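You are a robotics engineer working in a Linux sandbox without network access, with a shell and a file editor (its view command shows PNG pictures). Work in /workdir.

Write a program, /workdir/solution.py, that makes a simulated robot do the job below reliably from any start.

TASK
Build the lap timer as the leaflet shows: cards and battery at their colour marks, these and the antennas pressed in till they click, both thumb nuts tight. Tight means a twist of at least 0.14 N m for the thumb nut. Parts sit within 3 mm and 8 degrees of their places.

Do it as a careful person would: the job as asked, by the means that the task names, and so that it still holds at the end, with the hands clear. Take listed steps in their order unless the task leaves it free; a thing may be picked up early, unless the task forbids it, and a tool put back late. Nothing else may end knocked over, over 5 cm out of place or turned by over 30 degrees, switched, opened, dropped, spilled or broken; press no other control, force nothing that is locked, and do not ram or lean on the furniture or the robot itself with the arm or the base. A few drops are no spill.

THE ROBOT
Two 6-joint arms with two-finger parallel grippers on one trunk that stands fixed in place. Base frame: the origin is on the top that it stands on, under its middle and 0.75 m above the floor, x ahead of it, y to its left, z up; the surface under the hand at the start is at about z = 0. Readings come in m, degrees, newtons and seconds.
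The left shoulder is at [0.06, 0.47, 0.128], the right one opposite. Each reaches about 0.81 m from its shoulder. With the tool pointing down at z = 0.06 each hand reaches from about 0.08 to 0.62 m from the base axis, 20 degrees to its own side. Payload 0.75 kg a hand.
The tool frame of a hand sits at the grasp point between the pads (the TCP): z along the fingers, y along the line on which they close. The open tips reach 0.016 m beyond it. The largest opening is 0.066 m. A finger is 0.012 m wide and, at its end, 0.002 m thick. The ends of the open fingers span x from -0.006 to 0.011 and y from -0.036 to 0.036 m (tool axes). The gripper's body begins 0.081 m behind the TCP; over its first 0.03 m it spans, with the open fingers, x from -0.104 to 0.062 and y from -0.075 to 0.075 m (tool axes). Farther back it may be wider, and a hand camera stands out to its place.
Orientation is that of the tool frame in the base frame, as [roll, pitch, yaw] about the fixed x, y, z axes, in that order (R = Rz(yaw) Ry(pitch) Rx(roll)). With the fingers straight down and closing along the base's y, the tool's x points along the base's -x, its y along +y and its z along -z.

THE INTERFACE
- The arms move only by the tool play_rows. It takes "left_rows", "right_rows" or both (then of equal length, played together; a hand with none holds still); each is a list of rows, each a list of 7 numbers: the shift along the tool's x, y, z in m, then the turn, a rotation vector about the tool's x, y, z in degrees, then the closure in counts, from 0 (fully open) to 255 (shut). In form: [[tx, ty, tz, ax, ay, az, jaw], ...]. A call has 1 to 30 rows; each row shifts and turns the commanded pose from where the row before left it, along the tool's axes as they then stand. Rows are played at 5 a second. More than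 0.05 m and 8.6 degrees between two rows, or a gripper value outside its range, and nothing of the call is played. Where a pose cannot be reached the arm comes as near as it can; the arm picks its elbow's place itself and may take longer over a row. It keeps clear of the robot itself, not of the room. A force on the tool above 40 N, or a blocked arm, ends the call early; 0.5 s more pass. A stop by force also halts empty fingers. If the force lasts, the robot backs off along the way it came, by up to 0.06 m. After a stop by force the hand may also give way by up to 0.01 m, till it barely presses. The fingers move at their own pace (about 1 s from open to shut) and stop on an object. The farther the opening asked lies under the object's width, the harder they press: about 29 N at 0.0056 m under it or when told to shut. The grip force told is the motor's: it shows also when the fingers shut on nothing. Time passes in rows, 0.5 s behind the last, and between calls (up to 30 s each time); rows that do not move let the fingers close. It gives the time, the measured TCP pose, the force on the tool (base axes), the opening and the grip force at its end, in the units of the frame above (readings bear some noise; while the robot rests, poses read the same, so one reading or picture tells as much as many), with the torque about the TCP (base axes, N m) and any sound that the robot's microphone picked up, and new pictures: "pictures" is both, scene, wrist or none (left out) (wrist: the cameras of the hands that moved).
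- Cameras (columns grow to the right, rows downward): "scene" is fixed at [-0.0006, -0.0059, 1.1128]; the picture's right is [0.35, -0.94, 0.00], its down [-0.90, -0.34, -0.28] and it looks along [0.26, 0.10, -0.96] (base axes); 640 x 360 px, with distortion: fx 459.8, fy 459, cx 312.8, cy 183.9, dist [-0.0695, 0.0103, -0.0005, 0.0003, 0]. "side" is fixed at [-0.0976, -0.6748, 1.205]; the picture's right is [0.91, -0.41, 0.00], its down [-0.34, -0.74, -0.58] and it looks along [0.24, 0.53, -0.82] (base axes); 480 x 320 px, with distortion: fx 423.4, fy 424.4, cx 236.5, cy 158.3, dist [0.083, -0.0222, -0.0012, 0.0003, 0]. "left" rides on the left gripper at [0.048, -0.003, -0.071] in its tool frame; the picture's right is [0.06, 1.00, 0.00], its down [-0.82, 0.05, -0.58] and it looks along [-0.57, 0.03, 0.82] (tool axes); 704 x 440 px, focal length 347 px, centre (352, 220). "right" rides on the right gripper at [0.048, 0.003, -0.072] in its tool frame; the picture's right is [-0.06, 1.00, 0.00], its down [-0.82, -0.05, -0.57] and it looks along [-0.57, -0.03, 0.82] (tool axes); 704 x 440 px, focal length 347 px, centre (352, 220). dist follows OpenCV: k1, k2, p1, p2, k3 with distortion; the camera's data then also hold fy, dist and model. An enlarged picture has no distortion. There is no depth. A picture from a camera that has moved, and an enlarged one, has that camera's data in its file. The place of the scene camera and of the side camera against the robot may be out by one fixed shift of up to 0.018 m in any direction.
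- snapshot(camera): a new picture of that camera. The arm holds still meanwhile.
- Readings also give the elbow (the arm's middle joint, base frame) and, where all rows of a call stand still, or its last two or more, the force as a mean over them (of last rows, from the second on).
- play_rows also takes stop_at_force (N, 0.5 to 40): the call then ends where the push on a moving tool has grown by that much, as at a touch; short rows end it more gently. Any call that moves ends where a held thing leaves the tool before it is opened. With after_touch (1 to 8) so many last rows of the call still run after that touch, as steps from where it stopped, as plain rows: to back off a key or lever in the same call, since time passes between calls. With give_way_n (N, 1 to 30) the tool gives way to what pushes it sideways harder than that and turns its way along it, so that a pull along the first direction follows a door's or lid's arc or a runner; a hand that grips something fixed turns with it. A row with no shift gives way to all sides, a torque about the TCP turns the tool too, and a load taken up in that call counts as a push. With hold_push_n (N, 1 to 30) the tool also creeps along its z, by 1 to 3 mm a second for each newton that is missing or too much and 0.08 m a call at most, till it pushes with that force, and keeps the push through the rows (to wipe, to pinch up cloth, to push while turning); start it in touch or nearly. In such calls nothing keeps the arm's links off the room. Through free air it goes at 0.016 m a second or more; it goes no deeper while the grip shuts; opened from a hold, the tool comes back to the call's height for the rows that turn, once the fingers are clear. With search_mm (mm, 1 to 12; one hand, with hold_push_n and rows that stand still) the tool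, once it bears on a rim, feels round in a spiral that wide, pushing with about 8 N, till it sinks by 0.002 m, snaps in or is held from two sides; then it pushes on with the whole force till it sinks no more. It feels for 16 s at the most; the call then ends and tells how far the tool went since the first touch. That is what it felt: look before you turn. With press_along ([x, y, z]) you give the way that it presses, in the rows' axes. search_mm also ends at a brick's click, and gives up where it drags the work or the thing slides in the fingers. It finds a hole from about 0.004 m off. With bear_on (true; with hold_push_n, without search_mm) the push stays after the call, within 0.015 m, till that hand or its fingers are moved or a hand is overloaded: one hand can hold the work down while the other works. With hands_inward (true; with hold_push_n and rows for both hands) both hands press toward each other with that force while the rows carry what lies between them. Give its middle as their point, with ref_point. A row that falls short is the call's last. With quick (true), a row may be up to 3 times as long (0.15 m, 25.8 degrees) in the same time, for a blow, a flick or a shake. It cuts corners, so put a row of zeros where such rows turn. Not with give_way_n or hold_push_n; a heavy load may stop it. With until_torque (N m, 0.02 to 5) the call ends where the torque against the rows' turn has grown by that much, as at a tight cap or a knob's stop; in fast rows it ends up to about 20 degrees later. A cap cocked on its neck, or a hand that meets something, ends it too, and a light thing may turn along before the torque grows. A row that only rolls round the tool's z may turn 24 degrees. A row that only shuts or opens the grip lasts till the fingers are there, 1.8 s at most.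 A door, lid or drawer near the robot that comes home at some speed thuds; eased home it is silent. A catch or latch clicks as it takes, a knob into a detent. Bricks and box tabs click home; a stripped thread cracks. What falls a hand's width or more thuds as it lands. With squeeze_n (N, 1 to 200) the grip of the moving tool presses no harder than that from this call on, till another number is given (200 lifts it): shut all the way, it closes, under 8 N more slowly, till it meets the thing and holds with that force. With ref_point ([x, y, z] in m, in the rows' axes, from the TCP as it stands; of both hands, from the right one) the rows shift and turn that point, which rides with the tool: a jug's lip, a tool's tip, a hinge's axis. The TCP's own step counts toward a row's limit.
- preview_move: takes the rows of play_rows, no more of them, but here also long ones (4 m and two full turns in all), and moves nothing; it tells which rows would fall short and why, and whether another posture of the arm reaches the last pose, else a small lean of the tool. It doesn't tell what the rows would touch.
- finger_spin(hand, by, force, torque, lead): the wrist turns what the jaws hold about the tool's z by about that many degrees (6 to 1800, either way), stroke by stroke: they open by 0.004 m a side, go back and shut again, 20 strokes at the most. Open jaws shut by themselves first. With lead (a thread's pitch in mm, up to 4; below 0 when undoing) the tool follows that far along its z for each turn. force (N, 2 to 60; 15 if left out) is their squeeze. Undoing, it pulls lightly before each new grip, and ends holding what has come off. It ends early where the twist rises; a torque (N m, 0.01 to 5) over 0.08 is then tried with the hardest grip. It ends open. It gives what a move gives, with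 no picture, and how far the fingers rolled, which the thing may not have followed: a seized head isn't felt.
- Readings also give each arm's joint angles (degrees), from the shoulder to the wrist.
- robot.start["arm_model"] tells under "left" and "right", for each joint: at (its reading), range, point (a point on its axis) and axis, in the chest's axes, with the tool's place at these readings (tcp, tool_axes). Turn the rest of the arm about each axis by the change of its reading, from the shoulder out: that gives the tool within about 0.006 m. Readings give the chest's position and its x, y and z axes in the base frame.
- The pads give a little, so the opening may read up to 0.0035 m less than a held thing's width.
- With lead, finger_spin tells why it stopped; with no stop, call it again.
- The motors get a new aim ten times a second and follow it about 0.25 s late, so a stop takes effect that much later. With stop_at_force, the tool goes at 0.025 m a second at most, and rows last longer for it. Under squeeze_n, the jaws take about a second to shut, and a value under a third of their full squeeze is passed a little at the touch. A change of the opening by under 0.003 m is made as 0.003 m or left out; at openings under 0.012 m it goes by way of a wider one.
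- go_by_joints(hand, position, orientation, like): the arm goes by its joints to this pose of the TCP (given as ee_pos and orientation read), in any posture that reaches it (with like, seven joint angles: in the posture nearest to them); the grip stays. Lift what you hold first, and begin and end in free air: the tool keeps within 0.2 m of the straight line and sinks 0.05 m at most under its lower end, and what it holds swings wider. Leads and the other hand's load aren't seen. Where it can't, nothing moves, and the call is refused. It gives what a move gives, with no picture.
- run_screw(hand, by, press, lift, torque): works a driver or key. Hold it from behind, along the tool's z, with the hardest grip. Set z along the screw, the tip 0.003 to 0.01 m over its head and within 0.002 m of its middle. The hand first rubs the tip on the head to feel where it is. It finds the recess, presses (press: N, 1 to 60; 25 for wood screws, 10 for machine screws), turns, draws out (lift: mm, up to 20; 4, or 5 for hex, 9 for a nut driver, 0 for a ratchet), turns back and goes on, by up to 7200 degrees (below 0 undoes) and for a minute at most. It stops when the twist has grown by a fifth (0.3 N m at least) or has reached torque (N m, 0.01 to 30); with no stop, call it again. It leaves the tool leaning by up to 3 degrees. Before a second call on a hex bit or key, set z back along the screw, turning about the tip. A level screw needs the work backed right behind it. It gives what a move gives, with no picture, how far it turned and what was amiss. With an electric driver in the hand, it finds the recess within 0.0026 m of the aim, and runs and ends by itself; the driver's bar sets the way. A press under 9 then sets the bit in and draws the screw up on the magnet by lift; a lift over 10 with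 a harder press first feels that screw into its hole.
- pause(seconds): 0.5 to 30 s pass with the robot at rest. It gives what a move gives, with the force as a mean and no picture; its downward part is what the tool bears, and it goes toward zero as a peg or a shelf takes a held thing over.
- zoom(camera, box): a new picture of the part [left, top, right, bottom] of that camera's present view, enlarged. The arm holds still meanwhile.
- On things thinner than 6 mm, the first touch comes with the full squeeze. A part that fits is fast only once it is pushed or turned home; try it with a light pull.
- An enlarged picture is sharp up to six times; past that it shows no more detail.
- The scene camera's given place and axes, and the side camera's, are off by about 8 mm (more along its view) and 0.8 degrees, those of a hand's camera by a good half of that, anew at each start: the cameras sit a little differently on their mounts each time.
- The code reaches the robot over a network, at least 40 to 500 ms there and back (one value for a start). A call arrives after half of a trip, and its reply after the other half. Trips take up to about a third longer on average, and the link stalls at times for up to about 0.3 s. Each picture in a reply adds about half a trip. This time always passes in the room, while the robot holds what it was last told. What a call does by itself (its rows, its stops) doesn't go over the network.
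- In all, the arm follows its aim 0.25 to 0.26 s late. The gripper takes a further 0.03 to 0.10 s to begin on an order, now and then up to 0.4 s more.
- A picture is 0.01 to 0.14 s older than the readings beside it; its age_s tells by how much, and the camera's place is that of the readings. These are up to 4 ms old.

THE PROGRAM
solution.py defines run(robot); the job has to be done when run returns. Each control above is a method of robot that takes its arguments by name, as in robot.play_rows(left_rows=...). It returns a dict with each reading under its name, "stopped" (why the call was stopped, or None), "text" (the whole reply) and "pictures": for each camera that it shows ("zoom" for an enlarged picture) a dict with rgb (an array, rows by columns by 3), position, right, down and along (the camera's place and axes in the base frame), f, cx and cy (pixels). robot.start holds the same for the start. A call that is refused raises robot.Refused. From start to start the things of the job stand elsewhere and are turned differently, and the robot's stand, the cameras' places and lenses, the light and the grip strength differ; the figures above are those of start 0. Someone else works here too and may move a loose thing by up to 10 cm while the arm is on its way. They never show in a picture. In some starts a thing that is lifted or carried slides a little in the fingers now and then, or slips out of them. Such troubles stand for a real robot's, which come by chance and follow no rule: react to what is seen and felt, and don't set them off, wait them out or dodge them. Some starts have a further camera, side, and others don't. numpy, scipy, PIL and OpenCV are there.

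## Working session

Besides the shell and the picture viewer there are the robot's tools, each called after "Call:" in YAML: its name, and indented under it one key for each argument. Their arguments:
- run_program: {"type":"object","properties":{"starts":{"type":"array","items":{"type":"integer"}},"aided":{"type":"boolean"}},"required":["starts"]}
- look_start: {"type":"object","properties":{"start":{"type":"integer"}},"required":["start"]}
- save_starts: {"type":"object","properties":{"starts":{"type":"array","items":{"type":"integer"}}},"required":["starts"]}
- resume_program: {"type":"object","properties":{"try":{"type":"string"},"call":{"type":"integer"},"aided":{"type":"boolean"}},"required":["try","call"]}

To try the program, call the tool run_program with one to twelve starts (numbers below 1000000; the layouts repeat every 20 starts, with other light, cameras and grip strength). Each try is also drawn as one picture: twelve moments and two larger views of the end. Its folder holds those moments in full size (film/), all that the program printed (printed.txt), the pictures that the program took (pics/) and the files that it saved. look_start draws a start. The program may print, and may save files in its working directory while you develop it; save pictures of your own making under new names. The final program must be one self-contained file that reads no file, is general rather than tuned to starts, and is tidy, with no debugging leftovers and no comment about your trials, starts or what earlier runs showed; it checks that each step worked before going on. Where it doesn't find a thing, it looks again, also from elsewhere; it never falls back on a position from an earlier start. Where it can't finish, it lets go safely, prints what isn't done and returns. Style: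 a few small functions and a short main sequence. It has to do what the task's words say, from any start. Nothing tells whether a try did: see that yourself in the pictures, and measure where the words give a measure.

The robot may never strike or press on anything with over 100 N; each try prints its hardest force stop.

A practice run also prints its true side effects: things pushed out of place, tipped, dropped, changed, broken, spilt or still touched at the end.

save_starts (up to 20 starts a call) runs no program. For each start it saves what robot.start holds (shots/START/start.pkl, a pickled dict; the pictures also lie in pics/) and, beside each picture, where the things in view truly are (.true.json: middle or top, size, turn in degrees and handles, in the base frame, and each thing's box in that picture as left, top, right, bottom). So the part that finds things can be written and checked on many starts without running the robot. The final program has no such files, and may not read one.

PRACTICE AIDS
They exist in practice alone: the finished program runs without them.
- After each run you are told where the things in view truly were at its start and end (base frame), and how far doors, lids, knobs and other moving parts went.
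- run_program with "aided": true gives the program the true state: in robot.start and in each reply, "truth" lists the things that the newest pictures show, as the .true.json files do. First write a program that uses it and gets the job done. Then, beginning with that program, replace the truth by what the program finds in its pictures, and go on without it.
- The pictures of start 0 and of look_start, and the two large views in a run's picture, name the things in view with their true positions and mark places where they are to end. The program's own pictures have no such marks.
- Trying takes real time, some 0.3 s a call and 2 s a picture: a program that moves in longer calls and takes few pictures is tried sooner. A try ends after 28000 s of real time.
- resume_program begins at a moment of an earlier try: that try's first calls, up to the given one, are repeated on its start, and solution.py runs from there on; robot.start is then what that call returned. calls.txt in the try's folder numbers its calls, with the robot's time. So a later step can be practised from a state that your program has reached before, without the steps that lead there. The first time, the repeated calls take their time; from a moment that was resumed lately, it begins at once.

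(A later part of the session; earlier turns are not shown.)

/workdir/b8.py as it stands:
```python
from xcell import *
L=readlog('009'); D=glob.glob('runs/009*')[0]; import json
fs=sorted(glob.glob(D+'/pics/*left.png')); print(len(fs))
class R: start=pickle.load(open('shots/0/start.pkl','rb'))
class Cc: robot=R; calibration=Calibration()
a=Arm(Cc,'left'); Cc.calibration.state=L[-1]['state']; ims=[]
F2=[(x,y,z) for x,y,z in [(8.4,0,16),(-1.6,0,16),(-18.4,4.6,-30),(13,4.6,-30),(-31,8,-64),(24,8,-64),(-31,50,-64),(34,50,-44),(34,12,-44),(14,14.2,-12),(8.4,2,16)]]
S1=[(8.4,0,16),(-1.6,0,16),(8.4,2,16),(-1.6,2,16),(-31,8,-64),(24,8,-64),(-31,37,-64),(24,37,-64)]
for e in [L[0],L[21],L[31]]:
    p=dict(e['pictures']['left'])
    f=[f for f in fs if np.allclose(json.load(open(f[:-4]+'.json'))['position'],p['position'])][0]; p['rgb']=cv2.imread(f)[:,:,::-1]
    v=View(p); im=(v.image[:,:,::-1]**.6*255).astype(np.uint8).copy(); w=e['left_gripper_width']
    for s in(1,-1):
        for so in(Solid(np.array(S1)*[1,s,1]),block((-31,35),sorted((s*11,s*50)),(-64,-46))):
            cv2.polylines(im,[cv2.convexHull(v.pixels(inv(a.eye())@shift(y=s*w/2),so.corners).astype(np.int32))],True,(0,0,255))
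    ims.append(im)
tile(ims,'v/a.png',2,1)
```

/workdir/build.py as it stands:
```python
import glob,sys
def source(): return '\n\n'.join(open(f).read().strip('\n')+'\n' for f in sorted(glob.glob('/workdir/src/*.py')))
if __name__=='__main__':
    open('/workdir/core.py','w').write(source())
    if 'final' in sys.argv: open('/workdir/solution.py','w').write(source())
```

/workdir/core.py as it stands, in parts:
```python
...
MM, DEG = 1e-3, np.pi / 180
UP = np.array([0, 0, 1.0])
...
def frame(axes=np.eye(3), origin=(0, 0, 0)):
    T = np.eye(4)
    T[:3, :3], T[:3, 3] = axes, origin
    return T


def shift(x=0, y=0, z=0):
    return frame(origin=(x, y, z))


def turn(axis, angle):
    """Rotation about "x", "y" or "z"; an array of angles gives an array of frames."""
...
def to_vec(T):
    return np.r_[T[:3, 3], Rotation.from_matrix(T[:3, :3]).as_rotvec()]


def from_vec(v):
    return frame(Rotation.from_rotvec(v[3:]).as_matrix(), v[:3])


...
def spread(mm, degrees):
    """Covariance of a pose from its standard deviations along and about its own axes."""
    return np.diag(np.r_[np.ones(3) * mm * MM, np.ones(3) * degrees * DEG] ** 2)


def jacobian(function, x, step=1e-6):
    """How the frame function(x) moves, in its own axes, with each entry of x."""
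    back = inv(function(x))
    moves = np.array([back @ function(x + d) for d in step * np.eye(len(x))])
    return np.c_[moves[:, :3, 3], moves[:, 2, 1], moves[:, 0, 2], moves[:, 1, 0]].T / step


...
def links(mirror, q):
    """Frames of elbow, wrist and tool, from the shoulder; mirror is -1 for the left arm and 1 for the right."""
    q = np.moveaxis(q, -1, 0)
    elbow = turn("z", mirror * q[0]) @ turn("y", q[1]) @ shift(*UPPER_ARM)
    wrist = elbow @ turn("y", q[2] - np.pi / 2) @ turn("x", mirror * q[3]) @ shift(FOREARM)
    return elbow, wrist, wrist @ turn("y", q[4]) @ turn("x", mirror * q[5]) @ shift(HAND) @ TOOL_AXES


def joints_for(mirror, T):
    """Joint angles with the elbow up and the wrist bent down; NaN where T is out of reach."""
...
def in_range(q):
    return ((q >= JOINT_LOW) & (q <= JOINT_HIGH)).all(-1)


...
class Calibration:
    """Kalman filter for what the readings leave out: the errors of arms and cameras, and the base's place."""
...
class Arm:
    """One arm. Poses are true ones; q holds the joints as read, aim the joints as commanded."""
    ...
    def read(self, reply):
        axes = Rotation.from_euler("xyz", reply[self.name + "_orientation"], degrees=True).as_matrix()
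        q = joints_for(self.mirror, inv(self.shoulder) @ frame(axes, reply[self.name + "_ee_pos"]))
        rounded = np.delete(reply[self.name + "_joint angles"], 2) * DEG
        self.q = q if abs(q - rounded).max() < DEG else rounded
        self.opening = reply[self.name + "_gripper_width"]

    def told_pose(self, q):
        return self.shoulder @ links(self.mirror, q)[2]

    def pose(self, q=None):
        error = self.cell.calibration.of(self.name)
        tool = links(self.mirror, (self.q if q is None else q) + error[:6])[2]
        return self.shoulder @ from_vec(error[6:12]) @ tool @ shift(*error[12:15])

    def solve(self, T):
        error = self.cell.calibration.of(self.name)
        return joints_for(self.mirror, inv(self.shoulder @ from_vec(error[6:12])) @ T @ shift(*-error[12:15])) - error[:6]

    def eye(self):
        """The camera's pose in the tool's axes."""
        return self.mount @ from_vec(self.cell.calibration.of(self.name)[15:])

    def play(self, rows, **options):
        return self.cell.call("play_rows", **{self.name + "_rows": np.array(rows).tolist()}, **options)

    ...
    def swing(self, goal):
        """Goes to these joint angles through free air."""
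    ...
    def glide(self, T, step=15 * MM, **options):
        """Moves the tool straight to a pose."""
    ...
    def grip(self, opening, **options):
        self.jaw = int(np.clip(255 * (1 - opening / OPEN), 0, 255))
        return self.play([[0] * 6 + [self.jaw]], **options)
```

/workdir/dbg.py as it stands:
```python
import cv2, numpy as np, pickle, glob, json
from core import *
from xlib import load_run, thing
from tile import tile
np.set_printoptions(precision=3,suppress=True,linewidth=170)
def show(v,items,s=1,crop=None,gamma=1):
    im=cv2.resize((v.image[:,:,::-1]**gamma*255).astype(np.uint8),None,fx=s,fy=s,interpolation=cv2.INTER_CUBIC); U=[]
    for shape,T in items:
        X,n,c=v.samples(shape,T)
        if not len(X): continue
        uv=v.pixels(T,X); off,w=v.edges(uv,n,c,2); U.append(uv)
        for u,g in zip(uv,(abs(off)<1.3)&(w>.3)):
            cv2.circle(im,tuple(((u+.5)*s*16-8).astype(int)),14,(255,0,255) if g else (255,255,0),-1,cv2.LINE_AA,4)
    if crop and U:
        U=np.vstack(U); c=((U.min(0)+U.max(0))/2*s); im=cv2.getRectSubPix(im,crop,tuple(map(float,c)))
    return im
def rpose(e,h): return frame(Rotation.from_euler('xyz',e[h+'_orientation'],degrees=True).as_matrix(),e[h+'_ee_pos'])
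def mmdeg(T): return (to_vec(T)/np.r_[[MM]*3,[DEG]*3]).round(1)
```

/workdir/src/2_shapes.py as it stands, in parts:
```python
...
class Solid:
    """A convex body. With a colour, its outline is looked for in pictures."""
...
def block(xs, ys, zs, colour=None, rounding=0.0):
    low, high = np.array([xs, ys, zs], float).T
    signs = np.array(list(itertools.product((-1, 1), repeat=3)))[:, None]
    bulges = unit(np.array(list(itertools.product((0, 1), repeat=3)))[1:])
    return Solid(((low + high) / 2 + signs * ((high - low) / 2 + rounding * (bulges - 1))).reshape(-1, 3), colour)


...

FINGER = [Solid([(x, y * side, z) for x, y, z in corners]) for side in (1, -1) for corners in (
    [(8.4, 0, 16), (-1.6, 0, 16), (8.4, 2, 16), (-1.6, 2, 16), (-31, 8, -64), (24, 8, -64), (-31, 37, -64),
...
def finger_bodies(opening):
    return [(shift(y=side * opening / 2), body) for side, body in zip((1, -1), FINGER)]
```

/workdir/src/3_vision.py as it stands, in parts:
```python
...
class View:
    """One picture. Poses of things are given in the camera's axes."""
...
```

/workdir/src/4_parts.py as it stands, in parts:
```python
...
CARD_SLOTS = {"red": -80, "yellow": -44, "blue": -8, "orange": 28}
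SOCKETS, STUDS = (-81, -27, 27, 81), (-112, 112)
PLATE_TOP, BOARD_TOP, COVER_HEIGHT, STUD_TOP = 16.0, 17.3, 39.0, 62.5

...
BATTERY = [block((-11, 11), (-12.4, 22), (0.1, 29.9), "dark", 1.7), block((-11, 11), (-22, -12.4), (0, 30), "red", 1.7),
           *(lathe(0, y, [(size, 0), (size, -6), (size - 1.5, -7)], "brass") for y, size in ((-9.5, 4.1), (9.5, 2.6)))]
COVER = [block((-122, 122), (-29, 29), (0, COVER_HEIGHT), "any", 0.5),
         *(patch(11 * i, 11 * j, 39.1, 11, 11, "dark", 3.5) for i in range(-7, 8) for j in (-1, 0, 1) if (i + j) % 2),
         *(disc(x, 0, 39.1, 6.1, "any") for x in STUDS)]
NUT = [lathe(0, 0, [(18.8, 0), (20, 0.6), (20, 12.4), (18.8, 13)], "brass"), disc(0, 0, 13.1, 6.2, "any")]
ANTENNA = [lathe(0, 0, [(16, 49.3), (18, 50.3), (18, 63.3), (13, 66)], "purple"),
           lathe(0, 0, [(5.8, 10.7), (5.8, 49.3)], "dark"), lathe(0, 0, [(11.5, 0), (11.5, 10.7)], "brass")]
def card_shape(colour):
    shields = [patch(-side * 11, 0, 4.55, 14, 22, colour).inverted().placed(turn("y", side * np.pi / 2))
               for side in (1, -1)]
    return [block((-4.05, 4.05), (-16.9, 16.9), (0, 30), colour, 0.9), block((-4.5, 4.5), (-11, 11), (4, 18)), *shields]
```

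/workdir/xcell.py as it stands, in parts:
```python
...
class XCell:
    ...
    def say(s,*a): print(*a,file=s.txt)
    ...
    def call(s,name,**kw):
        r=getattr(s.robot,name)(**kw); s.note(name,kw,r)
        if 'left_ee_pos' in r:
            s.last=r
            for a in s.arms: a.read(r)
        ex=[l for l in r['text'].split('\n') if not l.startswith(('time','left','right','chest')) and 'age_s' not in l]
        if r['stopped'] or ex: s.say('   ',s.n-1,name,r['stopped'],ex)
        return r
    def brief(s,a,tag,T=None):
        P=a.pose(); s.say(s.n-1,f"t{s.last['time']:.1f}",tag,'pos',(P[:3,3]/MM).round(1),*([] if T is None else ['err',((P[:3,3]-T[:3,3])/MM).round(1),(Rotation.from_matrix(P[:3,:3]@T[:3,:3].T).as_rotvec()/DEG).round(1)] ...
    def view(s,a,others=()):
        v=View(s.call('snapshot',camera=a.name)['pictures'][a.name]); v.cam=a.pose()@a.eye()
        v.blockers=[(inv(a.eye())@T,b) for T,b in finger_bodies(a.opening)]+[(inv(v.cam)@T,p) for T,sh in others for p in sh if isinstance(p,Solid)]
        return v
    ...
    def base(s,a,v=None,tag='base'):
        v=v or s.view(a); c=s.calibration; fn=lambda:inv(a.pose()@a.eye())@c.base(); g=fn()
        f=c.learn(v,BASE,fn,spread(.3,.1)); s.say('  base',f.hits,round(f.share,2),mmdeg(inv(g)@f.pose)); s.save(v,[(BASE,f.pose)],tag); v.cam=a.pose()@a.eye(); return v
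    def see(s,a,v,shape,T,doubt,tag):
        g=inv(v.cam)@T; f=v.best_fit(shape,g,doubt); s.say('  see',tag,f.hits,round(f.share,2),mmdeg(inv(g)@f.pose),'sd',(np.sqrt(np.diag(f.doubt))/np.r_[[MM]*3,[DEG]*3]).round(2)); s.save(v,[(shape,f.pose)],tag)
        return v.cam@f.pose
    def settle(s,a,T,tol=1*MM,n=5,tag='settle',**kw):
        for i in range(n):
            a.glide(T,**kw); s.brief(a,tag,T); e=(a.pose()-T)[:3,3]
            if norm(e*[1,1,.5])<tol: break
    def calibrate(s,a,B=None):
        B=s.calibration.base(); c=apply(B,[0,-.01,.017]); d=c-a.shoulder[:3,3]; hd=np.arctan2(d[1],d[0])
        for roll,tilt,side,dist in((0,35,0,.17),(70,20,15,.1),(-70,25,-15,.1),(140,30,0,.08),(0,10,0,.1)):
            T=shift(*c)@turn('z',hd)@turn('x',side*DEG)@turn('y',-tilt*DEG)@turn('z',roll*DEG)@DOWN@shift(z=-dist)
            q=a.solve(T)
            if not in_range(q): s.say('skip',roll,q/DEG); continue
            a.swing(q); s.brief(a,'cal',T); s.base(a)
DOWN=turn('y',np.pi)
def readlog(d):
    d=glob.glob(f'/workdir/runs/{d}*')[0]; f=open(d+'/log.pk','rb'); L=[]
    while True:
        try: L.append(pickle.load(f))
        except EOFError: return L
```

View /workdir/v/a.png

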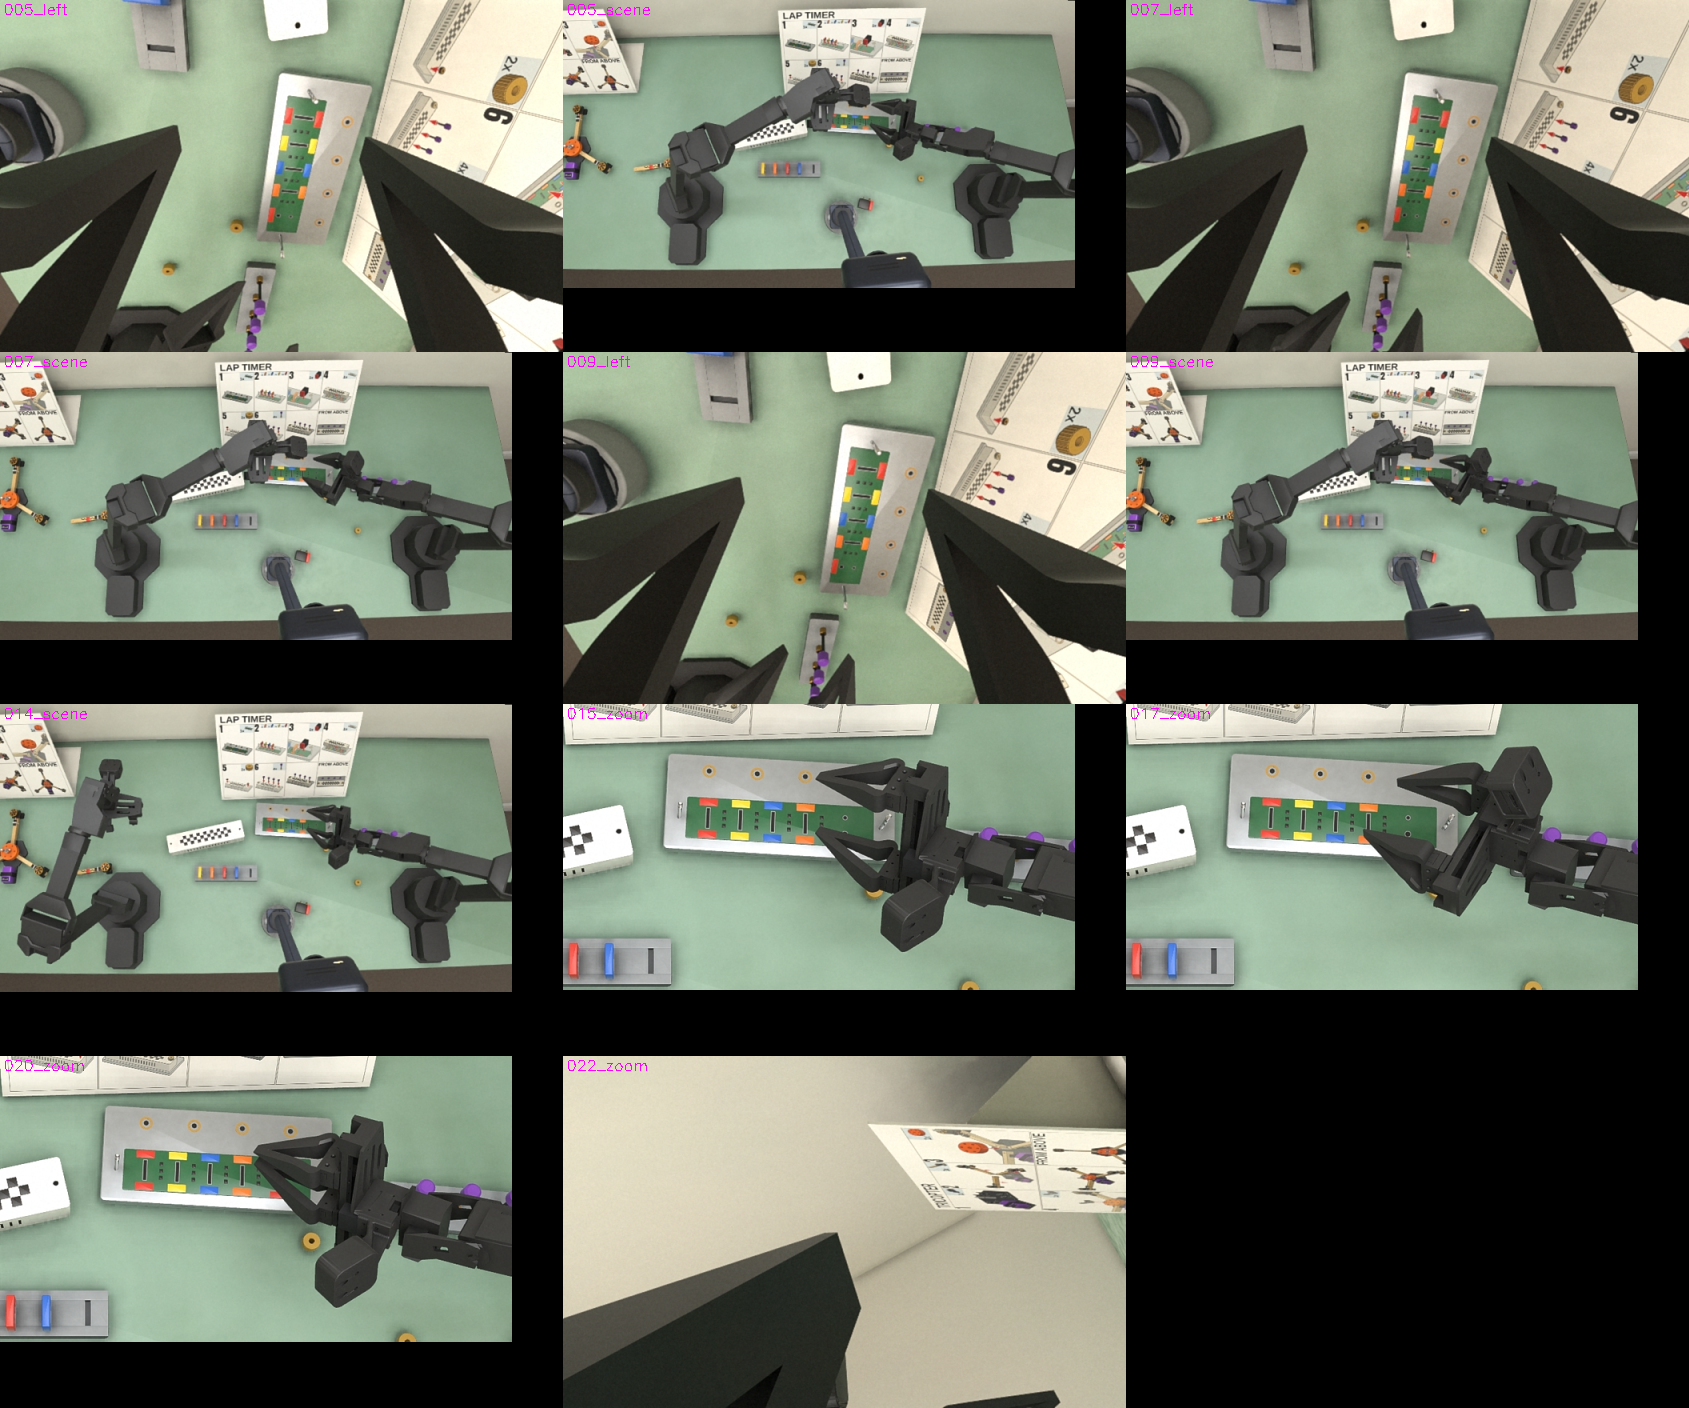

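```bash
cd /workdir && sed -i "s/w=e\['left_gripper_width'\]/w=L[max(0,e['n']-1)]['left_gripper_width']; print(p['position'],p['right'],mmdeg(inv(rpose(L[max(0,e['n']-1)],'left')@a.mount)@v.told_pose))/" b8.py && python3 b8.py
```

```text
36
[0.275 0.142 0.343] [-0.055  0.998  0.017] [-0.  0.  0.  0.  0.  0.]
[0.238 0.253 0.112] [-0.398  0.917  0.025] [-0.2 -0.4 -0.2  0.   0.  -0. ]
[0.287 0.021 0.129] [-0.061  0.997  0.048] [-0.6  0.1  0.3  0.   0.   0. ]
```

View /workdir/v/a.png

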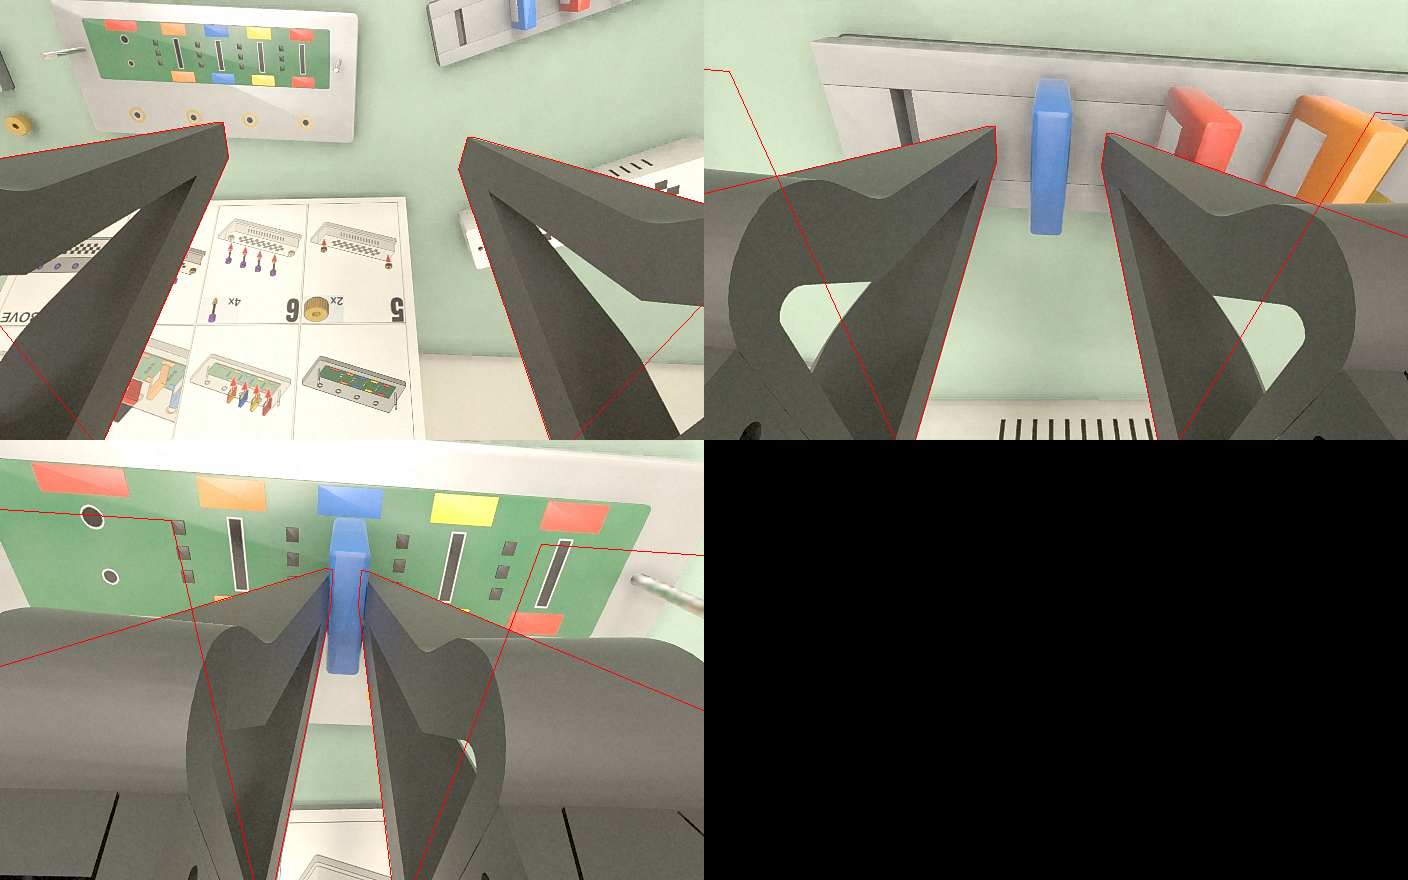

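```bash
cd /workdir && python3 - <<'E'
from xcell import *
L=readlog('009')
for n in (21,31,33): print({k:(list(v) if hasattr(v,'__len__') else v) for k,v in L[n]['pictures']['left'].items()})
X=inv(rpose(L[0],'left'))@View({**L[0]['pictures']['left'],'rgb':np.zeros((2,2,3))}).told_pose
for e in L[1:]:
    if 'left' in e['pictures']:
        r=e if 'time' in e and 'left_ee_pos' in e else L[e['n']-1]
        print(e['n'],e['call'],mmdeg(inv(rpose(r,'left')@X)@View({**e['pictures']['left'],'rgb':np.zeros((2,2,3))}).told_pose),end=' | ')
E
```

```text
{'position': [np.float64(0.2376), np.float64(0.2532), np.float64(0.1122)], 'right': [np.float64(-0.3977), np.float64(0.9171), np.float64(0.0249)], 'down': [np.float64(0.7384), np.float64(0.3038), np.float64(0.6021)], 'along': [np.float64(0.5446), np.float64(0.2578), np.float64(-0.798)], 'f': 346.7, 'cx': 352.0, 'cy': 220.0, 'age_s': 0.052}
{'position': [np.float64(0.2875), np.float64(0.0208), np.float64(0.1289)], 'right': [np.float64(-0.0608), np.float64(0.997), np.float64(0.0476)], 'down': [np.float64(0.8319), np.float64(0.0242), np.float64(0.5543)], 'along': [np.float64(0.5516), np.float64(0.0733), np.float64(-0.8309)], 'f': 346.7, 'cx': 352.0, 'cy': 220.0, 'age_s': 0.02}
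{'position': [np.float64(0.2871), np.float64(0.0226), np.float64(0.1183)], 'right': [np.float64(-0.0568), np.float64(0.9978), np.float64(0.0332)], 'down': [np.float64(0.8337), np.float64(0.0291), np.float64(0.5513)], 'along': [np.float64(0.5491), np.float64(0.059), np.float64(-0.8336)], 'f': 346.7, 'cx': 352.0, 'cy': 220.0, 'age_s': 0.047}
3 snapshot [ 0.1 -0.4  0.4 -0.  -0.   0. ] | 5 snapshot [-0.8 -0.3  0.1  0.   0.1 -0.1] | 7 snapshot [ 0.9  0.1  0.8 -0.   0.1 -0. ] | 9 snapshot [ 0.4 -1.3 -0.   0.   0.1  0. ] | 11 snapshot [ 0.3  0.3  0.3  0.1  0.1 -0. ] | 15 snapshot [-0.4 -0.5 -0.  -0.   0.1 -0. ] | 18 snapshot [-0.3 -0.6 -0.3  0.   0.  -0. ] | 21 snapshot [-0.2 -0.4 -0.2  0.   0.  -0. ] | 23 snapshot [-0.3 -0.5 -0.2 -0.   0.1  0. ] | 25 snapshot [-0.6 -0.4 -0.5  0.   0.1  0. ] | 28 snapshot [-0.5 -0.3  0.2 -0.   0.1 -0. ] | 31 snapshot [-0.6  0.1  0.3  0.   0.   0. ] | 33 play_rows [-0.2 -0.3 -0.1  0.   0.1  0. ] | 35 snapshot [-0.2 -0.3 -0.1 -0.   0.1  0. ] | 39 snapshot [ 0.  -0.4 -0.   0.   0.1 -0. ] | 44 snapshot [-0.5 -0.5  0.2  0.1  0.2  0.1] | 47 snapshot [-0.1 -0.6 -0.  -0.   0.1  0. ] | 51 snapshot [-0.1 -0.4 -0.3  0.1  0.1 -0. ] | 53 snapshot [-0.6 -0.5 -0.3  0.   0.  -0. ] | 55 snapshot [-0.3 -0.2 -0.4  0.1  0.1 -0. ] | 58 snapshot [-0.2  0.2  0.4  0.   0.1 -0.1] | 60 snapshot [-0.4 -0.2  0.   0.   0.  -0.1] | 62 play_rows [-0.4 -0.2 -0.  -0.   0.1 -0. ] | 64 snapshot [-0.3 -0.2  0.   0.   0.1 -0. ] | 68 snapshot [-0.3  0.5 -1.  -0.   0.  -0. ] | 73 snapshot [-0.4 -0.6  0.3 -0.   0.1  0.1] | 76 snapshot [-0.3 -0.4 -0.1 -0.   0.  -0.1] | 78 snapshot [-0.4 -0.7  0.1  0.   0.1  0. ] | 80 snapshot [-0.2 -0.4 -0.1  0.   0.1  0. ] | 82 snapshot [-0.5 -0.2 -0.3  0.   0.1 -0. ] | 85 snapshot [-0.3 -0.2 -0.3  0.1  0.1 -0.1] | 87 snapshot [-0.3 -0.4  0.6 -0.   0.1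  0.1] | 89 play_rows [-0.1 -0.4  0.1  0.   0.1  0. ] | 91 snapshot [-0.2 -0.4  0.1  0.1  0.1 -0. ] | 95 snapshot [-0.3  0.  -0.5  0.   0.  -0. ] | 
```

```bash
cd /workdir && python3 - <<'E'
s=open('src/2_shapes.py').read()
a=s.index('FINGER = [')
s=s[:a]+'''def finger_bodies(side):
    wedge = [(8.4, 0, 16), (-1.6, 0, 16), (8.4, 2, 16), (-1.6, 2, 16), (-31, 8, -64), (24, 8, -64), (-31, 37, -64),
             (24, 37, -64)]
    return [Solid(np.multiply(wedge, [1, side, 1])), block((-31, 27.5), sorted((11 * side, 50 * side)), (-64, -46))]


FINGERS = {side: finger_bodies(side) for side in (1, -1)}
PAD = np.array([3.4, 0, 9]) * MM
'''
open('src/2_shapes.py','w').write(s)
s=open('src/4_parts.py').read().replace('16.0, 17.3, 39.0','16.0, 18.5, 39.0'); open('src/4_parts.py','w').write(s)
s=open('xcell.py').read()
s=s.replace("v=View(s.call('snapshot',camera=a.name)['pictures'][a.name])","v=View(a.play([[0]*6+[a.jaw]],pictures='wrist')['pictures'][a.name])")
s=s.replace("v.blockers=[(inv(a.eye())@T,b) for T,b in finger_bodies(a.opening)]","v.blockers=[(inv(a.eye())@shift(y=k*a.opening/2),b) for k in(1,-1) for b in FINGERS[k]]")
s=s.replace("""        if r['stopped'] or ex: s.say('   ',s.n-1,name,r['stopped'],ex)""","""        if r['stopped'] or ex: s.say('   ',s.n-1,name,ex)""")
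s=s.replace("DOWN=turn","""    def held(s,a,sh,G,H,tag,v=None,wide=1):
        H=from_vec(to_vec(H@G@shift(*PAD))*[1,0,1,0,1,0])@inv(G@shift(*PAD))
        J=jacobian(lambda d:shift(*PAD)@from_vec(d)@shift(*-PAD)@H,np.zeros(6))
        H=inv(a.pose())@s.see(a,v or s.view(a),sh,a.pose()@H,J@spread(np.array([1.5*wide,.2,1.5*wide]),np.array([.3,2*wide,.3]))@J.T,tag)
        s.say('  H',mmdeg(shift(*-PAD)@H@G@shift(*PAD))); return H
    def pick(s,a,sh,T,G,w,tag,doubt=spread(2,1),others=(),lift=.05):
        a.grip(w); a.swing(a.solve(shift(z=.03)@T@G@shift(z=-.05))); a.glide(T@G@shift(z=-.04))
        T=s.see(a,s.view(a,others),sh,T,doubt,tag)
        s.settle(a,T@G@shift(z=-.024),n=2)
        T=s.see(a,s.view(a,others),sh,T,doubt/4,tag)
        s.settle(a,T@G,n=3); a.grip(0); s.brief(a,'shut',T@G); H=inv(a.pose())@T
        a.glide(shift(z=lift)@a.pose()); s.brief(a,'lifted')
        return s.held(a,sh,G,H,tag+'_held')
    def press(s,a,T,depth,force,tag):
        way=a.told_pose(a.aim)[:3,:3].T@(a.told_pose(a.q)@inv(a.pose()))[:3,:3]@-UP; n=int(depth/.004)
        r=a.play([[*way*depth/n,0,0,0,a.jaw]]*n,stop_at_force=force); s.brief(a,tag,T)
        a.aim=a.q if r['stopped'] else joints_for(a.mirror,links(a.mirror,a.aim)[2]@shift(*way*depth))
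        return r
    def insert(s,a,sh,G,H,place,offs,tag,others=(),force=25,hover=.010,model=None):
        seat=lambda:s.calibration.base()@place
        a.swing(a.solve(shift(z=.08)@seat()@inv(H))); a.glide(shift(z=hover+.015)@seat()@inv(H))
        v=s.view(a,[(a.pose()@H,sh),*others]); s.base(a,v); v.blockers=v.blockers[:4]; H=s.held(a,sh,G,H,tag+'_held',v)
        for off in offs:
            T=s.calibration.base()@shift(off[0]*MM,off[1]*MM)@place@inv(H); s.say('OFFSET',off)
            s.settle(a,shift(z=hover)@T,tol=.6*MM)
            r=s.press(a,T,.05,force,'pressed')
            if 'snap' in r.get('heard','') or (a.pose()-T)[2,3]<.002: break
            a.glide(shift(z=hover+.004)@T); s.brief(a,'back',T); H=s.held(a,sh,G,H,tag+'_held')
        return H
    def leave(s,a,w):
        T=a.pose(); a.grip(w); s.brief(a,'open',T); a.glide(T@shift(z=-.04)); s.brief(a,'away'); a.glide(shift(z=.04)@a.pose())
def grasp(point,closing,approach):
    y,z=np.array(closing,float),np.array(approach,float); return frame(np.c_[np.cross(y,z),y,z],np.array(point)*MM)@shift(*-PAD)
def tilted(G,deg): return G@shift(*PAD)@turn('y',deg*DEG)@shift(*-PAD)
DOWN=turn""")
s=s.replace("H=from_vec(to_vec(H@G@shift(*PAD))*[1,0,1,0,1,0])@inv(G@shift(*PAD))","H=shift(*PAD)@from_vec(to_vec(shift(*-PAD)@H@G@shift(*PAD))*[1,0,1,0,1,0])@inv(G@shift(*PAD))")
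open('xcell.py','w').write(s)
E
python3 build.py
cat > solution.py <<'E'
import sys; sys.path.insert(0,'/workdir')
from xcell import *
def run(robot):
    k=int(os.getcwd().split('start')[-1])
    c=XCell(robot); a=c.left; b=c.right
    b.swing(b.solve(shift(.2,-.3,.2)@DOWN)); c.calibrate(a)
    a.swing(a.solve(shift(.25,.3,.2)@DOWN))
    if k!=0: c.calibrate(b); b.swing(b.solve(shift(.2,-.3,.2)@DOWN))
    if k==0:
        P={'yellow':(.238,.379),'orange':(.251,.344),'red':(.265,.308),'blue':(.279,.273)}
        F=grasp((0,0,19),(-1,0,0),(0,0,-1)); E=grasp((0,0,19),(0,-1,0),(0,0,-1))
        for col,G,w,offs in(('blue',F,.03,[(2.2,0),(1.6,0),(1.1,0),(.5,0)]),('red',F,.03,[(0,3.5),(0,2.5),(0,1.5),(0,.5)]),('orange',tilted(F,-35),.03,[(0,0)]*2),('yellow',tilted(E,25),.05,[(0,0)]*2)):
            T=shift(*P[col],.014)@turn('z',-69*DEG); sh=card_shape(col)
            H=c.pick(a,sh,T,G,w,col)
            c.insert(a,sh,G,H,shift(CARD_SLOTS[col]*MM,-18*MM,BOARD_TOP*MM),offs,col); c.leave(a,w)
    if k==20:
        T=shift(.203,.129,.011)@turn('z',34*DEG)@turn('y',-np.pi/2)@shift(z=-.0115)
        G=grasp((3,0,12),(0,1,0),(-1,0,0))
        if not in_range(a.solve(T@G)): G=grasp((3,0,12),(0,-1,0),(-1,0,0))
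        H=c.pick(a,BATTERY,T,G,.066,'bat',lift=.08)
        B=shift(.24,0,.2)@turn('x',-45*DEG)@turn('z',90*DEG)
        c.say((B@G)[:3,2],a.solve(B@G)/DEG)
        a.swing(a.solve(B@inv(H))); H=c.held(a,BATTERY,G,H,'bat_h'); B=a.pose()@H
        Gs=[grasp((0,0,23),(s,0,0),(0,0,-1)) for s in(1,-1)]
        for G2 in Gs:
            c.say(b.solve(B@G2)/DEG,b.solve(c.calibration.base()@shift(.072,-.018,.0185)@G2)/DEG)
            q=b.solve(B@G2@shift(z=-.07))
            if not in_range(q): continue
            b.grip(.04); b.swing(q); c.brief(b,'pre')
            v=c.view(b); B2=c.see(b,v,BATTERY,a.pose()@H,spread(2,1),'bat_taker')
            for z in(.05,.035,.02,.01,0):
                b.glide(B2@G2@shift(z=-z)); c.brief(b,f'near{z}',B2@G2@shift(z=-z))
            c.call('zoom',camera='scene',box=[240,170,400,260]); c.view(a); c.view(b)
            if norm((b.pose()-B2@G2)[:3,3])<.004: break
            b.glide(B2@G2@shift(z=-.07))
        c.settle(b,B2@G2,n=2); b.grip(0); c.brief(b,'shut',B2@G2); H=inv(b.pose())@B2
        a.grip(.066); a.glide(a.pose()@shift(z=-.06)); a.swing(a.solve(shift(.25,.3,.2)@DOWN))
        H=c.held(b,BATTERY,G2,H,'bat_b',wide=2)
        c.insert(b,BATTERY,G2,H,shift(.072,-.018,.0185),[(2.2,0),(1.6,0),(1.1,0),(.5,0),(0,0)],'bat'); c.leave(b,.04)
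        for p,x,t,offs in(((.342,-.206),81,0,[(3,0),(2.2,0),(1.6,0),(1.1,0),(.5,0)]),((.340,-.253),-27,-35,[(0,0)]*2)):
            T=shift(*p,.014)@turn('z',50*DEG); G=tilted(grasp((0,0,56),(0,1,0),(0,0,-1)),t)
            H=c.pick(b,ANTENNA,T,G,.04,'ant',doubt=spread(2,np.array([1.5,1.5,.01])))
            c.insert(b,ANTENNA,G,H,shift(x*MM,.038,.0165)@turn('z',145*DEG),offs,'ant',hover=.011); c.leave(b,.04)
    if k==40:
        T=shift(.461,.395,0)@turn('z',-65*DEG); G=grasp((0,0,27),(0,1,0),(0,0,-1))
        H=c.pick(a,COVER,T,G,.066,'cover',lift=.09)
        a.swing(a.solve(shift(.3,.2,.08)@turn('z',-90*DEG)@inv(H)))
        c.insert(a,COVER,G,H,shift(0,-.018,.016),[(0,2),(0,1.2),(0,0),(0,0)],'cover',force=10,hover=.016); c.leave(a,.066)
        a.swing(a.solve(shift(.25,.3,.2)@DOWN))
        T=shift(.124,-.289,0)@turn('z',60*DEG); G=grasp((0,0,9.5),(0,1,0),(0,0,-1))@shift(PAD[0])
        H=c.pick(b,NUT,T,G,.04,'nut',doubt=spread(np.array([3,3,4]),np.array([.5,.5,.01])),lift=.1)
        place=shift(.112,-.018,.0625)@turn('z',150*DEG)
        H=c.insert(b,NUT,G,H,place,[(0,0)],'nut',force=6,hover=.005,others=[(c.calibration.base()@shift(0,-.018,.016),COVER)])
        T=c.calibration.base()@place@inv(H)
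        for i in range(3):
            r=c.call('finger_spin',hand='right',by=720,lead=1,torque=.2); c.brief(b,'spin',T); c.say(r['text'],[t for t in r.get('truth',[]) if 'nut' in t['name'] or 'base' in t['name']])
            r=b.play([[0]*6+[255 if b.opening<.022 else 130]],pictures='wrist'); c.say([t for t in r.get('truth',[]) if 'nut' in t['name'] or 'base' in t['name']])
        b.grip(.04); b.play([[0,0,-.02,0,0,0,b.jaw]]*3)
E
python3 - <<'E'
from xcell import *
class R: start=pickle.load(open('shots/0/start.pkl','rb'))
class Cc: robot=R; calibration=Calibration()
a=Arm(Cc,'left'); b=Arm(Cc,'right'); Bs=shift(.346,.02)@turn('z',-90*DEG)
F=grasp((0,0,19),(-1,0,0),(0,0,-1)); E=grasp((0,0,19),(0,-1,0),(0,0,-1))
for G in(F,tilted(F,-35),tilted(E,25)):
    for T in(shift(.25,.34,.014)@turn('z',-69*DEG),Bs@shift(.028,-.018,.018)): print((T@G)[:3,2],a.solve(T@G)/DEG)
T=shift(.203,.129,.011)@turn('z',34*DEG)@turn('y',-np.pi/2)@shift(z=-.0115); G=grasp((3,0,12),(0,1,0),(-1,0,0)); print((T@G)[:3,2:].T,a.solve(T@G)/DEG)
B=shift(.24,0,.2)@turn('x',-45*DEG)@turn('z',90*DEG); print((B@G)[:3,2],a.solve(B@G)/DEG)
for s in(1,-1): G2=grasp((0,0,23),(s,0,0),(0,0,-1)); print((B@G2)[:3,2],b.solve(B@G2)/DEG)
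for x,t in((81,0),(-27,-35)):
    G=tilted(grasp((0,0,56),(0,1,0),(0,0,-1)),t); print(b.solve(shift(.34,-.22,.014)@turn('z',50*DEG)@G)/DEG,b.solve(Bs@shift(x*MM,.038,.0165)@turn('z',145*DEG)@G)/DEG)
G=grasp((0,0,27),(0,1,0),(0,0,-1)); print(a.solve(shift(.461,.395,0)@turn('z',-65*DEG)@G)/DEG,a.solve(Bs@G)/DEG)
print(b.solve(shift(.124,-.289,0)@turn('z',60*DEG)@G)/DEG,b.solve(Bs@shift(.112,-.018,.0625)@turn('z',150*DEG)@G)/DEG)
E
```

```text
[ 0.  0. -1.] [ 33.69  -10.964 140.814  -0.     50.15   54.69 ]
[ 0.  0. -1.] [60.413 44.909 55.153 -0.    79.939 60.413]
[ 0.535  0.206 -0.819] [ 64.812 -12.251 151.713 -48.812  49.477 121.487]
[ 0.574  0.    -0.819] [ 72.46   36.734  77.393 -38.936  60.488  90.603]
[ 0.151 -0.395 -0.906] [ 15.892 -21.072 155.179  35.481  35.614  99.54 ]
[ 0.    -0.423 -0.906] [ 55.278  29.945  86.433  20.106  44.45  133.223]
[[-0.    -0.    -1.   ]
 [ 0.205  0.131  0.023]] [ 66.808  13.975 113.357   0.     52.668 100.808]
[-0.    -0.707  0.707] [ 60.194  38.136 116.253 157.746 111.865  13.386]
[ 0.    -0.707 -0.707] [73.862    nan    nan    nan    nan    nan]
[ 0.    -0.707 -0.707] [74.431    nan    nan    nan    nan    nan]
[ 41.834   9.882 106.765   0.     63.352  -8.166] [51.636 37.227 62.246  0.    80.527 -3.364]
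[ 38.068  -6.089 135.328  22.993  17.674 -31.834] [58.618 32.497 77.662 -3.622 34.949  5.935]
[ 10.98   18.928 102.542  -0.     58.53  -54.02 ] [ 57.757  42.068  62.372  -0.     75.561 -32.243]
[ 70.345 -17.171 148.126   0.     49.044  10.345] [54.702 24.122 81.163  0.    74.715 -5.298]
```

```bash
cd /workdir && sed -i "s/turn('x',-45\*DEG)/turn('x',45*DEG)/" solution.py
```

```text
(no output)
```

Call:
run_program:
  starts: [0,20,40]
  aided: true

```text
start 0: the program ran to its end; ended at 211 s after 177 calls; force stops 0; side effects: none; picture: runs/010_start0/film.png
truly, at the start (base frame, m): timer base middle [0.346, 0.02, 0.031], turned -90.0 degrees; timer cover middle [0.461, 0.395, 0.02], turned 115.0 degrees; receiver card middle [0.265, 0.308, 0.025], turned -159.0 degrees; receiver card middle [0.238, 0.379, 0.025], turned -159.0 degrees; receiver card middle [0.279, 0.273, 0.026], turned -159.0 degrees; receiver card middle [0.251, 0.344, 0.025], turned -159.0 degrees; timer battery middle [0.203, 0.129, 0.011], turned -56.0 degrees; thumb nut middle [0.401, -0.19, 0.007], turned 154.0 degrees; thumb nut middle [0.124, -0.289, 0.007], turned 78.0 degrees; antenna middle [0.342, -0.206, 0.043], turned 177.0 degrees; antenna middle [0.34, -0.253, 0.043], turned 177.0 degrees; antenna middle [0.337, -0.301, 0.043], turned 177.0 degrees; antenna middle [0.334, -0.349, 0.043], turned 177.0 degrees; antenna holder middle [0.338, -0.277, 0.007], turned -93.0 degrees; card holder middle [0.269, 0.306, 0.007], turned -69.0 degrees; leaflet middle [0.577, 0.006, 0.133], turned -86.0 degrees
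truly, at the end (base frame, m): timer base middle [0.346, 0.02, 0.031], turned -90.0 degrees; timer cover middle [0.461, 0.395, 0.02], turned 115.0 degrees; receiver card middle [0.33, 0.108, 0.022], turned -174.0 degrees; receiver card middle [0.33, 0.054, 0.022], turned -177.0 degrees; receiver card middle [0.335, 0.028, 0.035], turned -179.0 degrees; receiver card middle [0.327, 0.005, 0.022], turned 175.0 degrees; timer battery middle [0.203, 0.129, 0.011], turned -56.0 degrees; thumb nut middle [0.401, -0.19, 0.007], turned 154.0 degrees; thumb nut middle [0.124, -0.289, 0.007], turned 78.0 degrees; antenna middle [0.342, -0.206, 0.043], turned 177.0 degrees; antenna middle [0.34, -0.253, 0.043], turned 177.0 degrees; antenna middle [0.337, -0.301, 0.043], turned 177.0 degrees; antenna middle [0.334, -0.349, 0.043], turned 177.0 degrees; antenna holder middle [0.338, -0.277, 0.007], turned -93.0 degrees; leaflet middle [0.577, 0.006, 0.133], turned -86.0 degrees; card holder middle [0.263, 0.31, 0.007], turned -68.0 degrees

start 20: the program ran to its end; ended at 176 s after 129 calls; force stops 0; side effects: none; picture: runs/010_start20/film.png
truly, at the start (base frame, m): timer base middle [0.346, 0.02, 0.031], turned -90.0 degrees; timer cover middle [0.461, 0.395, 0.02], turned 115.0 degrees; receiver card middle [0.265, 0.308, 0.025], turned -159.0 degrees; receiver card middle [0.238, 0.379, 0.025], turned -159.0 degrees; receiver card middle [0.279, 0.273, 0.026], turned -159.0 degrees; receiver card middle [0.251, 0.344, 0.025], turned -159.0 degrees; timer battery middle [0.203, 0.129, 0.011], turned -56.0 degrees; thumb nut middle [0.401, -0.19, 0.007], turned 154.0 degrees; thumb nut middle [0.124, -0.289, 0.007], turned 78.0 degrees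; antenna middle [0.342, -0.206, 0.043], turned 177.0 degrees; antenna middle [0.34, -0.253, 0.043], turned 177.0 degrees; antenna middle [0.337, -0.301, 0.043], turned 177.0 degrees; antenna middle [0.334, -0.349, 0.043], turned 177.0 degrees; card holder middle [0.269, 0.306, 0.007], turned -69.0 degrees; antenna holder middle [0.338, -0.277, 0.007], turned -93.0 degrees; leaflet middle [0.577, 0.006, 0.133], turned -86.0 degrees
truly, at the end (base frame, m): timer base middle [0.344, 0.017, 0.031], turned -90.0 degrees; timer cover middle [0.461, 0.395, 0.02], turned 115.0 degrees; receiver card middle [0.265, 0.308, 0.025], turned -159.0 degrees; receiver card middle [0.238, 0.379, 0.025], turned -159.0 degrees; receiver card middle [0.279, 0.273, 0.026], turned -159.0 degrees; receiver card middle [0.251, 0.344, 0.025], turned -159.0 degrees; timer battery middle [0.326, -0.055, 0.031], turned 180.0 degrees; thumb nut middle [0.401, -0.19, 0.007], turned 154.0 degrees; thumb nut middle [0.124, -0.289, 0.007], turned 78.0 degrees; antenna middle [0.371, -0.076, 0.023], turned 144.0 degrees; antenna middle [0.369, 0.002, 0.024], turned 137.0 degrees; antenna middle [0.334, -0.305, 0.043], turned 179.0 degrees; antenna middle [0.334, -0.353, 0.043], turned 179.0 degrees; card holder middle [0.269, 0.306, 0.007], turned -69.0 degrees; leaflet middle [0.577, 0.006, 0.133], turned -86.0 degrees; antenna holder middle [0.335, -0.281, 0.007], turned -91.0 degrees

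start 40: the program ran to its end; ended at 323 s after 92 calls; force stops 0; side effects: none; picture: runs/010_start40/film.png
truly, at the start (base frame, m): timer base middle [0.346, 0.02, 0.031], turned -90.0 degrees; timer cover middle [0.461, 0.395, 0.02], turned 115.0 degrees; receiver card middle [0.265, 0.308, 0.025], turned -159.0 degrees; receiver card middle [0.238, 0.379, 0.025], turned -159.0 degrees; receiver card middle [0.279, 0.273, 0.026], turned -159.0 degrees; receiver card middle [0.251, 0.344, 0.025], turned -159.0 degrees; timer battery middle [0.203, 0.129, 0.011], turned -56.0 degrees; thumb nut middle [0.401, -0.19, 0.007], turned 154.0 degrees; thumb nut middle [0.124, -0.289, 0.007], turned 78.0 degrees; antenna middle [0.342, -0.206, 0.043], turned 177.0 degrees; antenna middle [0.34, -0.253, 0.043], turned 177.0 degrees; antenna middle [0.337, -0.301, 0.043], turned 177.0 degrees; antenna middle [0.334, -0.349, 0.043], turned 177.0 degrees; antenna holder middle [0.338, -0.277, 0.007], turned -93.0 degrees; card holder middle [0.269, 0.306, 0.007], turned -69.0 degrees; leaflet middle [0.577, 0.006, 0.133], turned -86.0 degrees
truly, at the end (base frame, m): timer base middle [0.348, 0.021, 0.031], turned -89.0 degrees; timer cover middle [0.329, 0.021, 0.035], turned 91.0 degrees; receiver card middle [0.265, 0.308, 0.025], turned -159.0 degrees; receiver card middle [0.238, 0.379, 0.025], turned -159.0 degrees; receiver card middle [0.279, 0.273, 0.026], turned -159.0 degrees; receiver card middle [0.251, 0.344, 0.025], turned -159.0 degrees; timer battery middle [0.203, 0.129, 0.011], turned -56.0 degrees; thumb nut middle [0.401, -0.19, 0.007], turned 154.0 degrees; thumb nut middle [0.33, -0.091, 0.065], turned -36.0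 degrees; antenna middle [0.342, -0.206, 0.043], turned 177.0 degrees; antenna middle [0.34, -0.253, 0.043], turned 177.0 degrees; antenna middle [0.337, -0.301, 0.043], turned 177.0 degrees; antenna middle [0.334, -0.349, 0.043], turned 177.0 degrees; card holder middle [0.269, 0.306, 0.007], turned -69.0 degrees; antenna holder middle [0.338, -0.277, 0.007], turned -93.0 degrees; leaflet middle [0.577, 0.006, 0.133], turned -86.0 degrees
```

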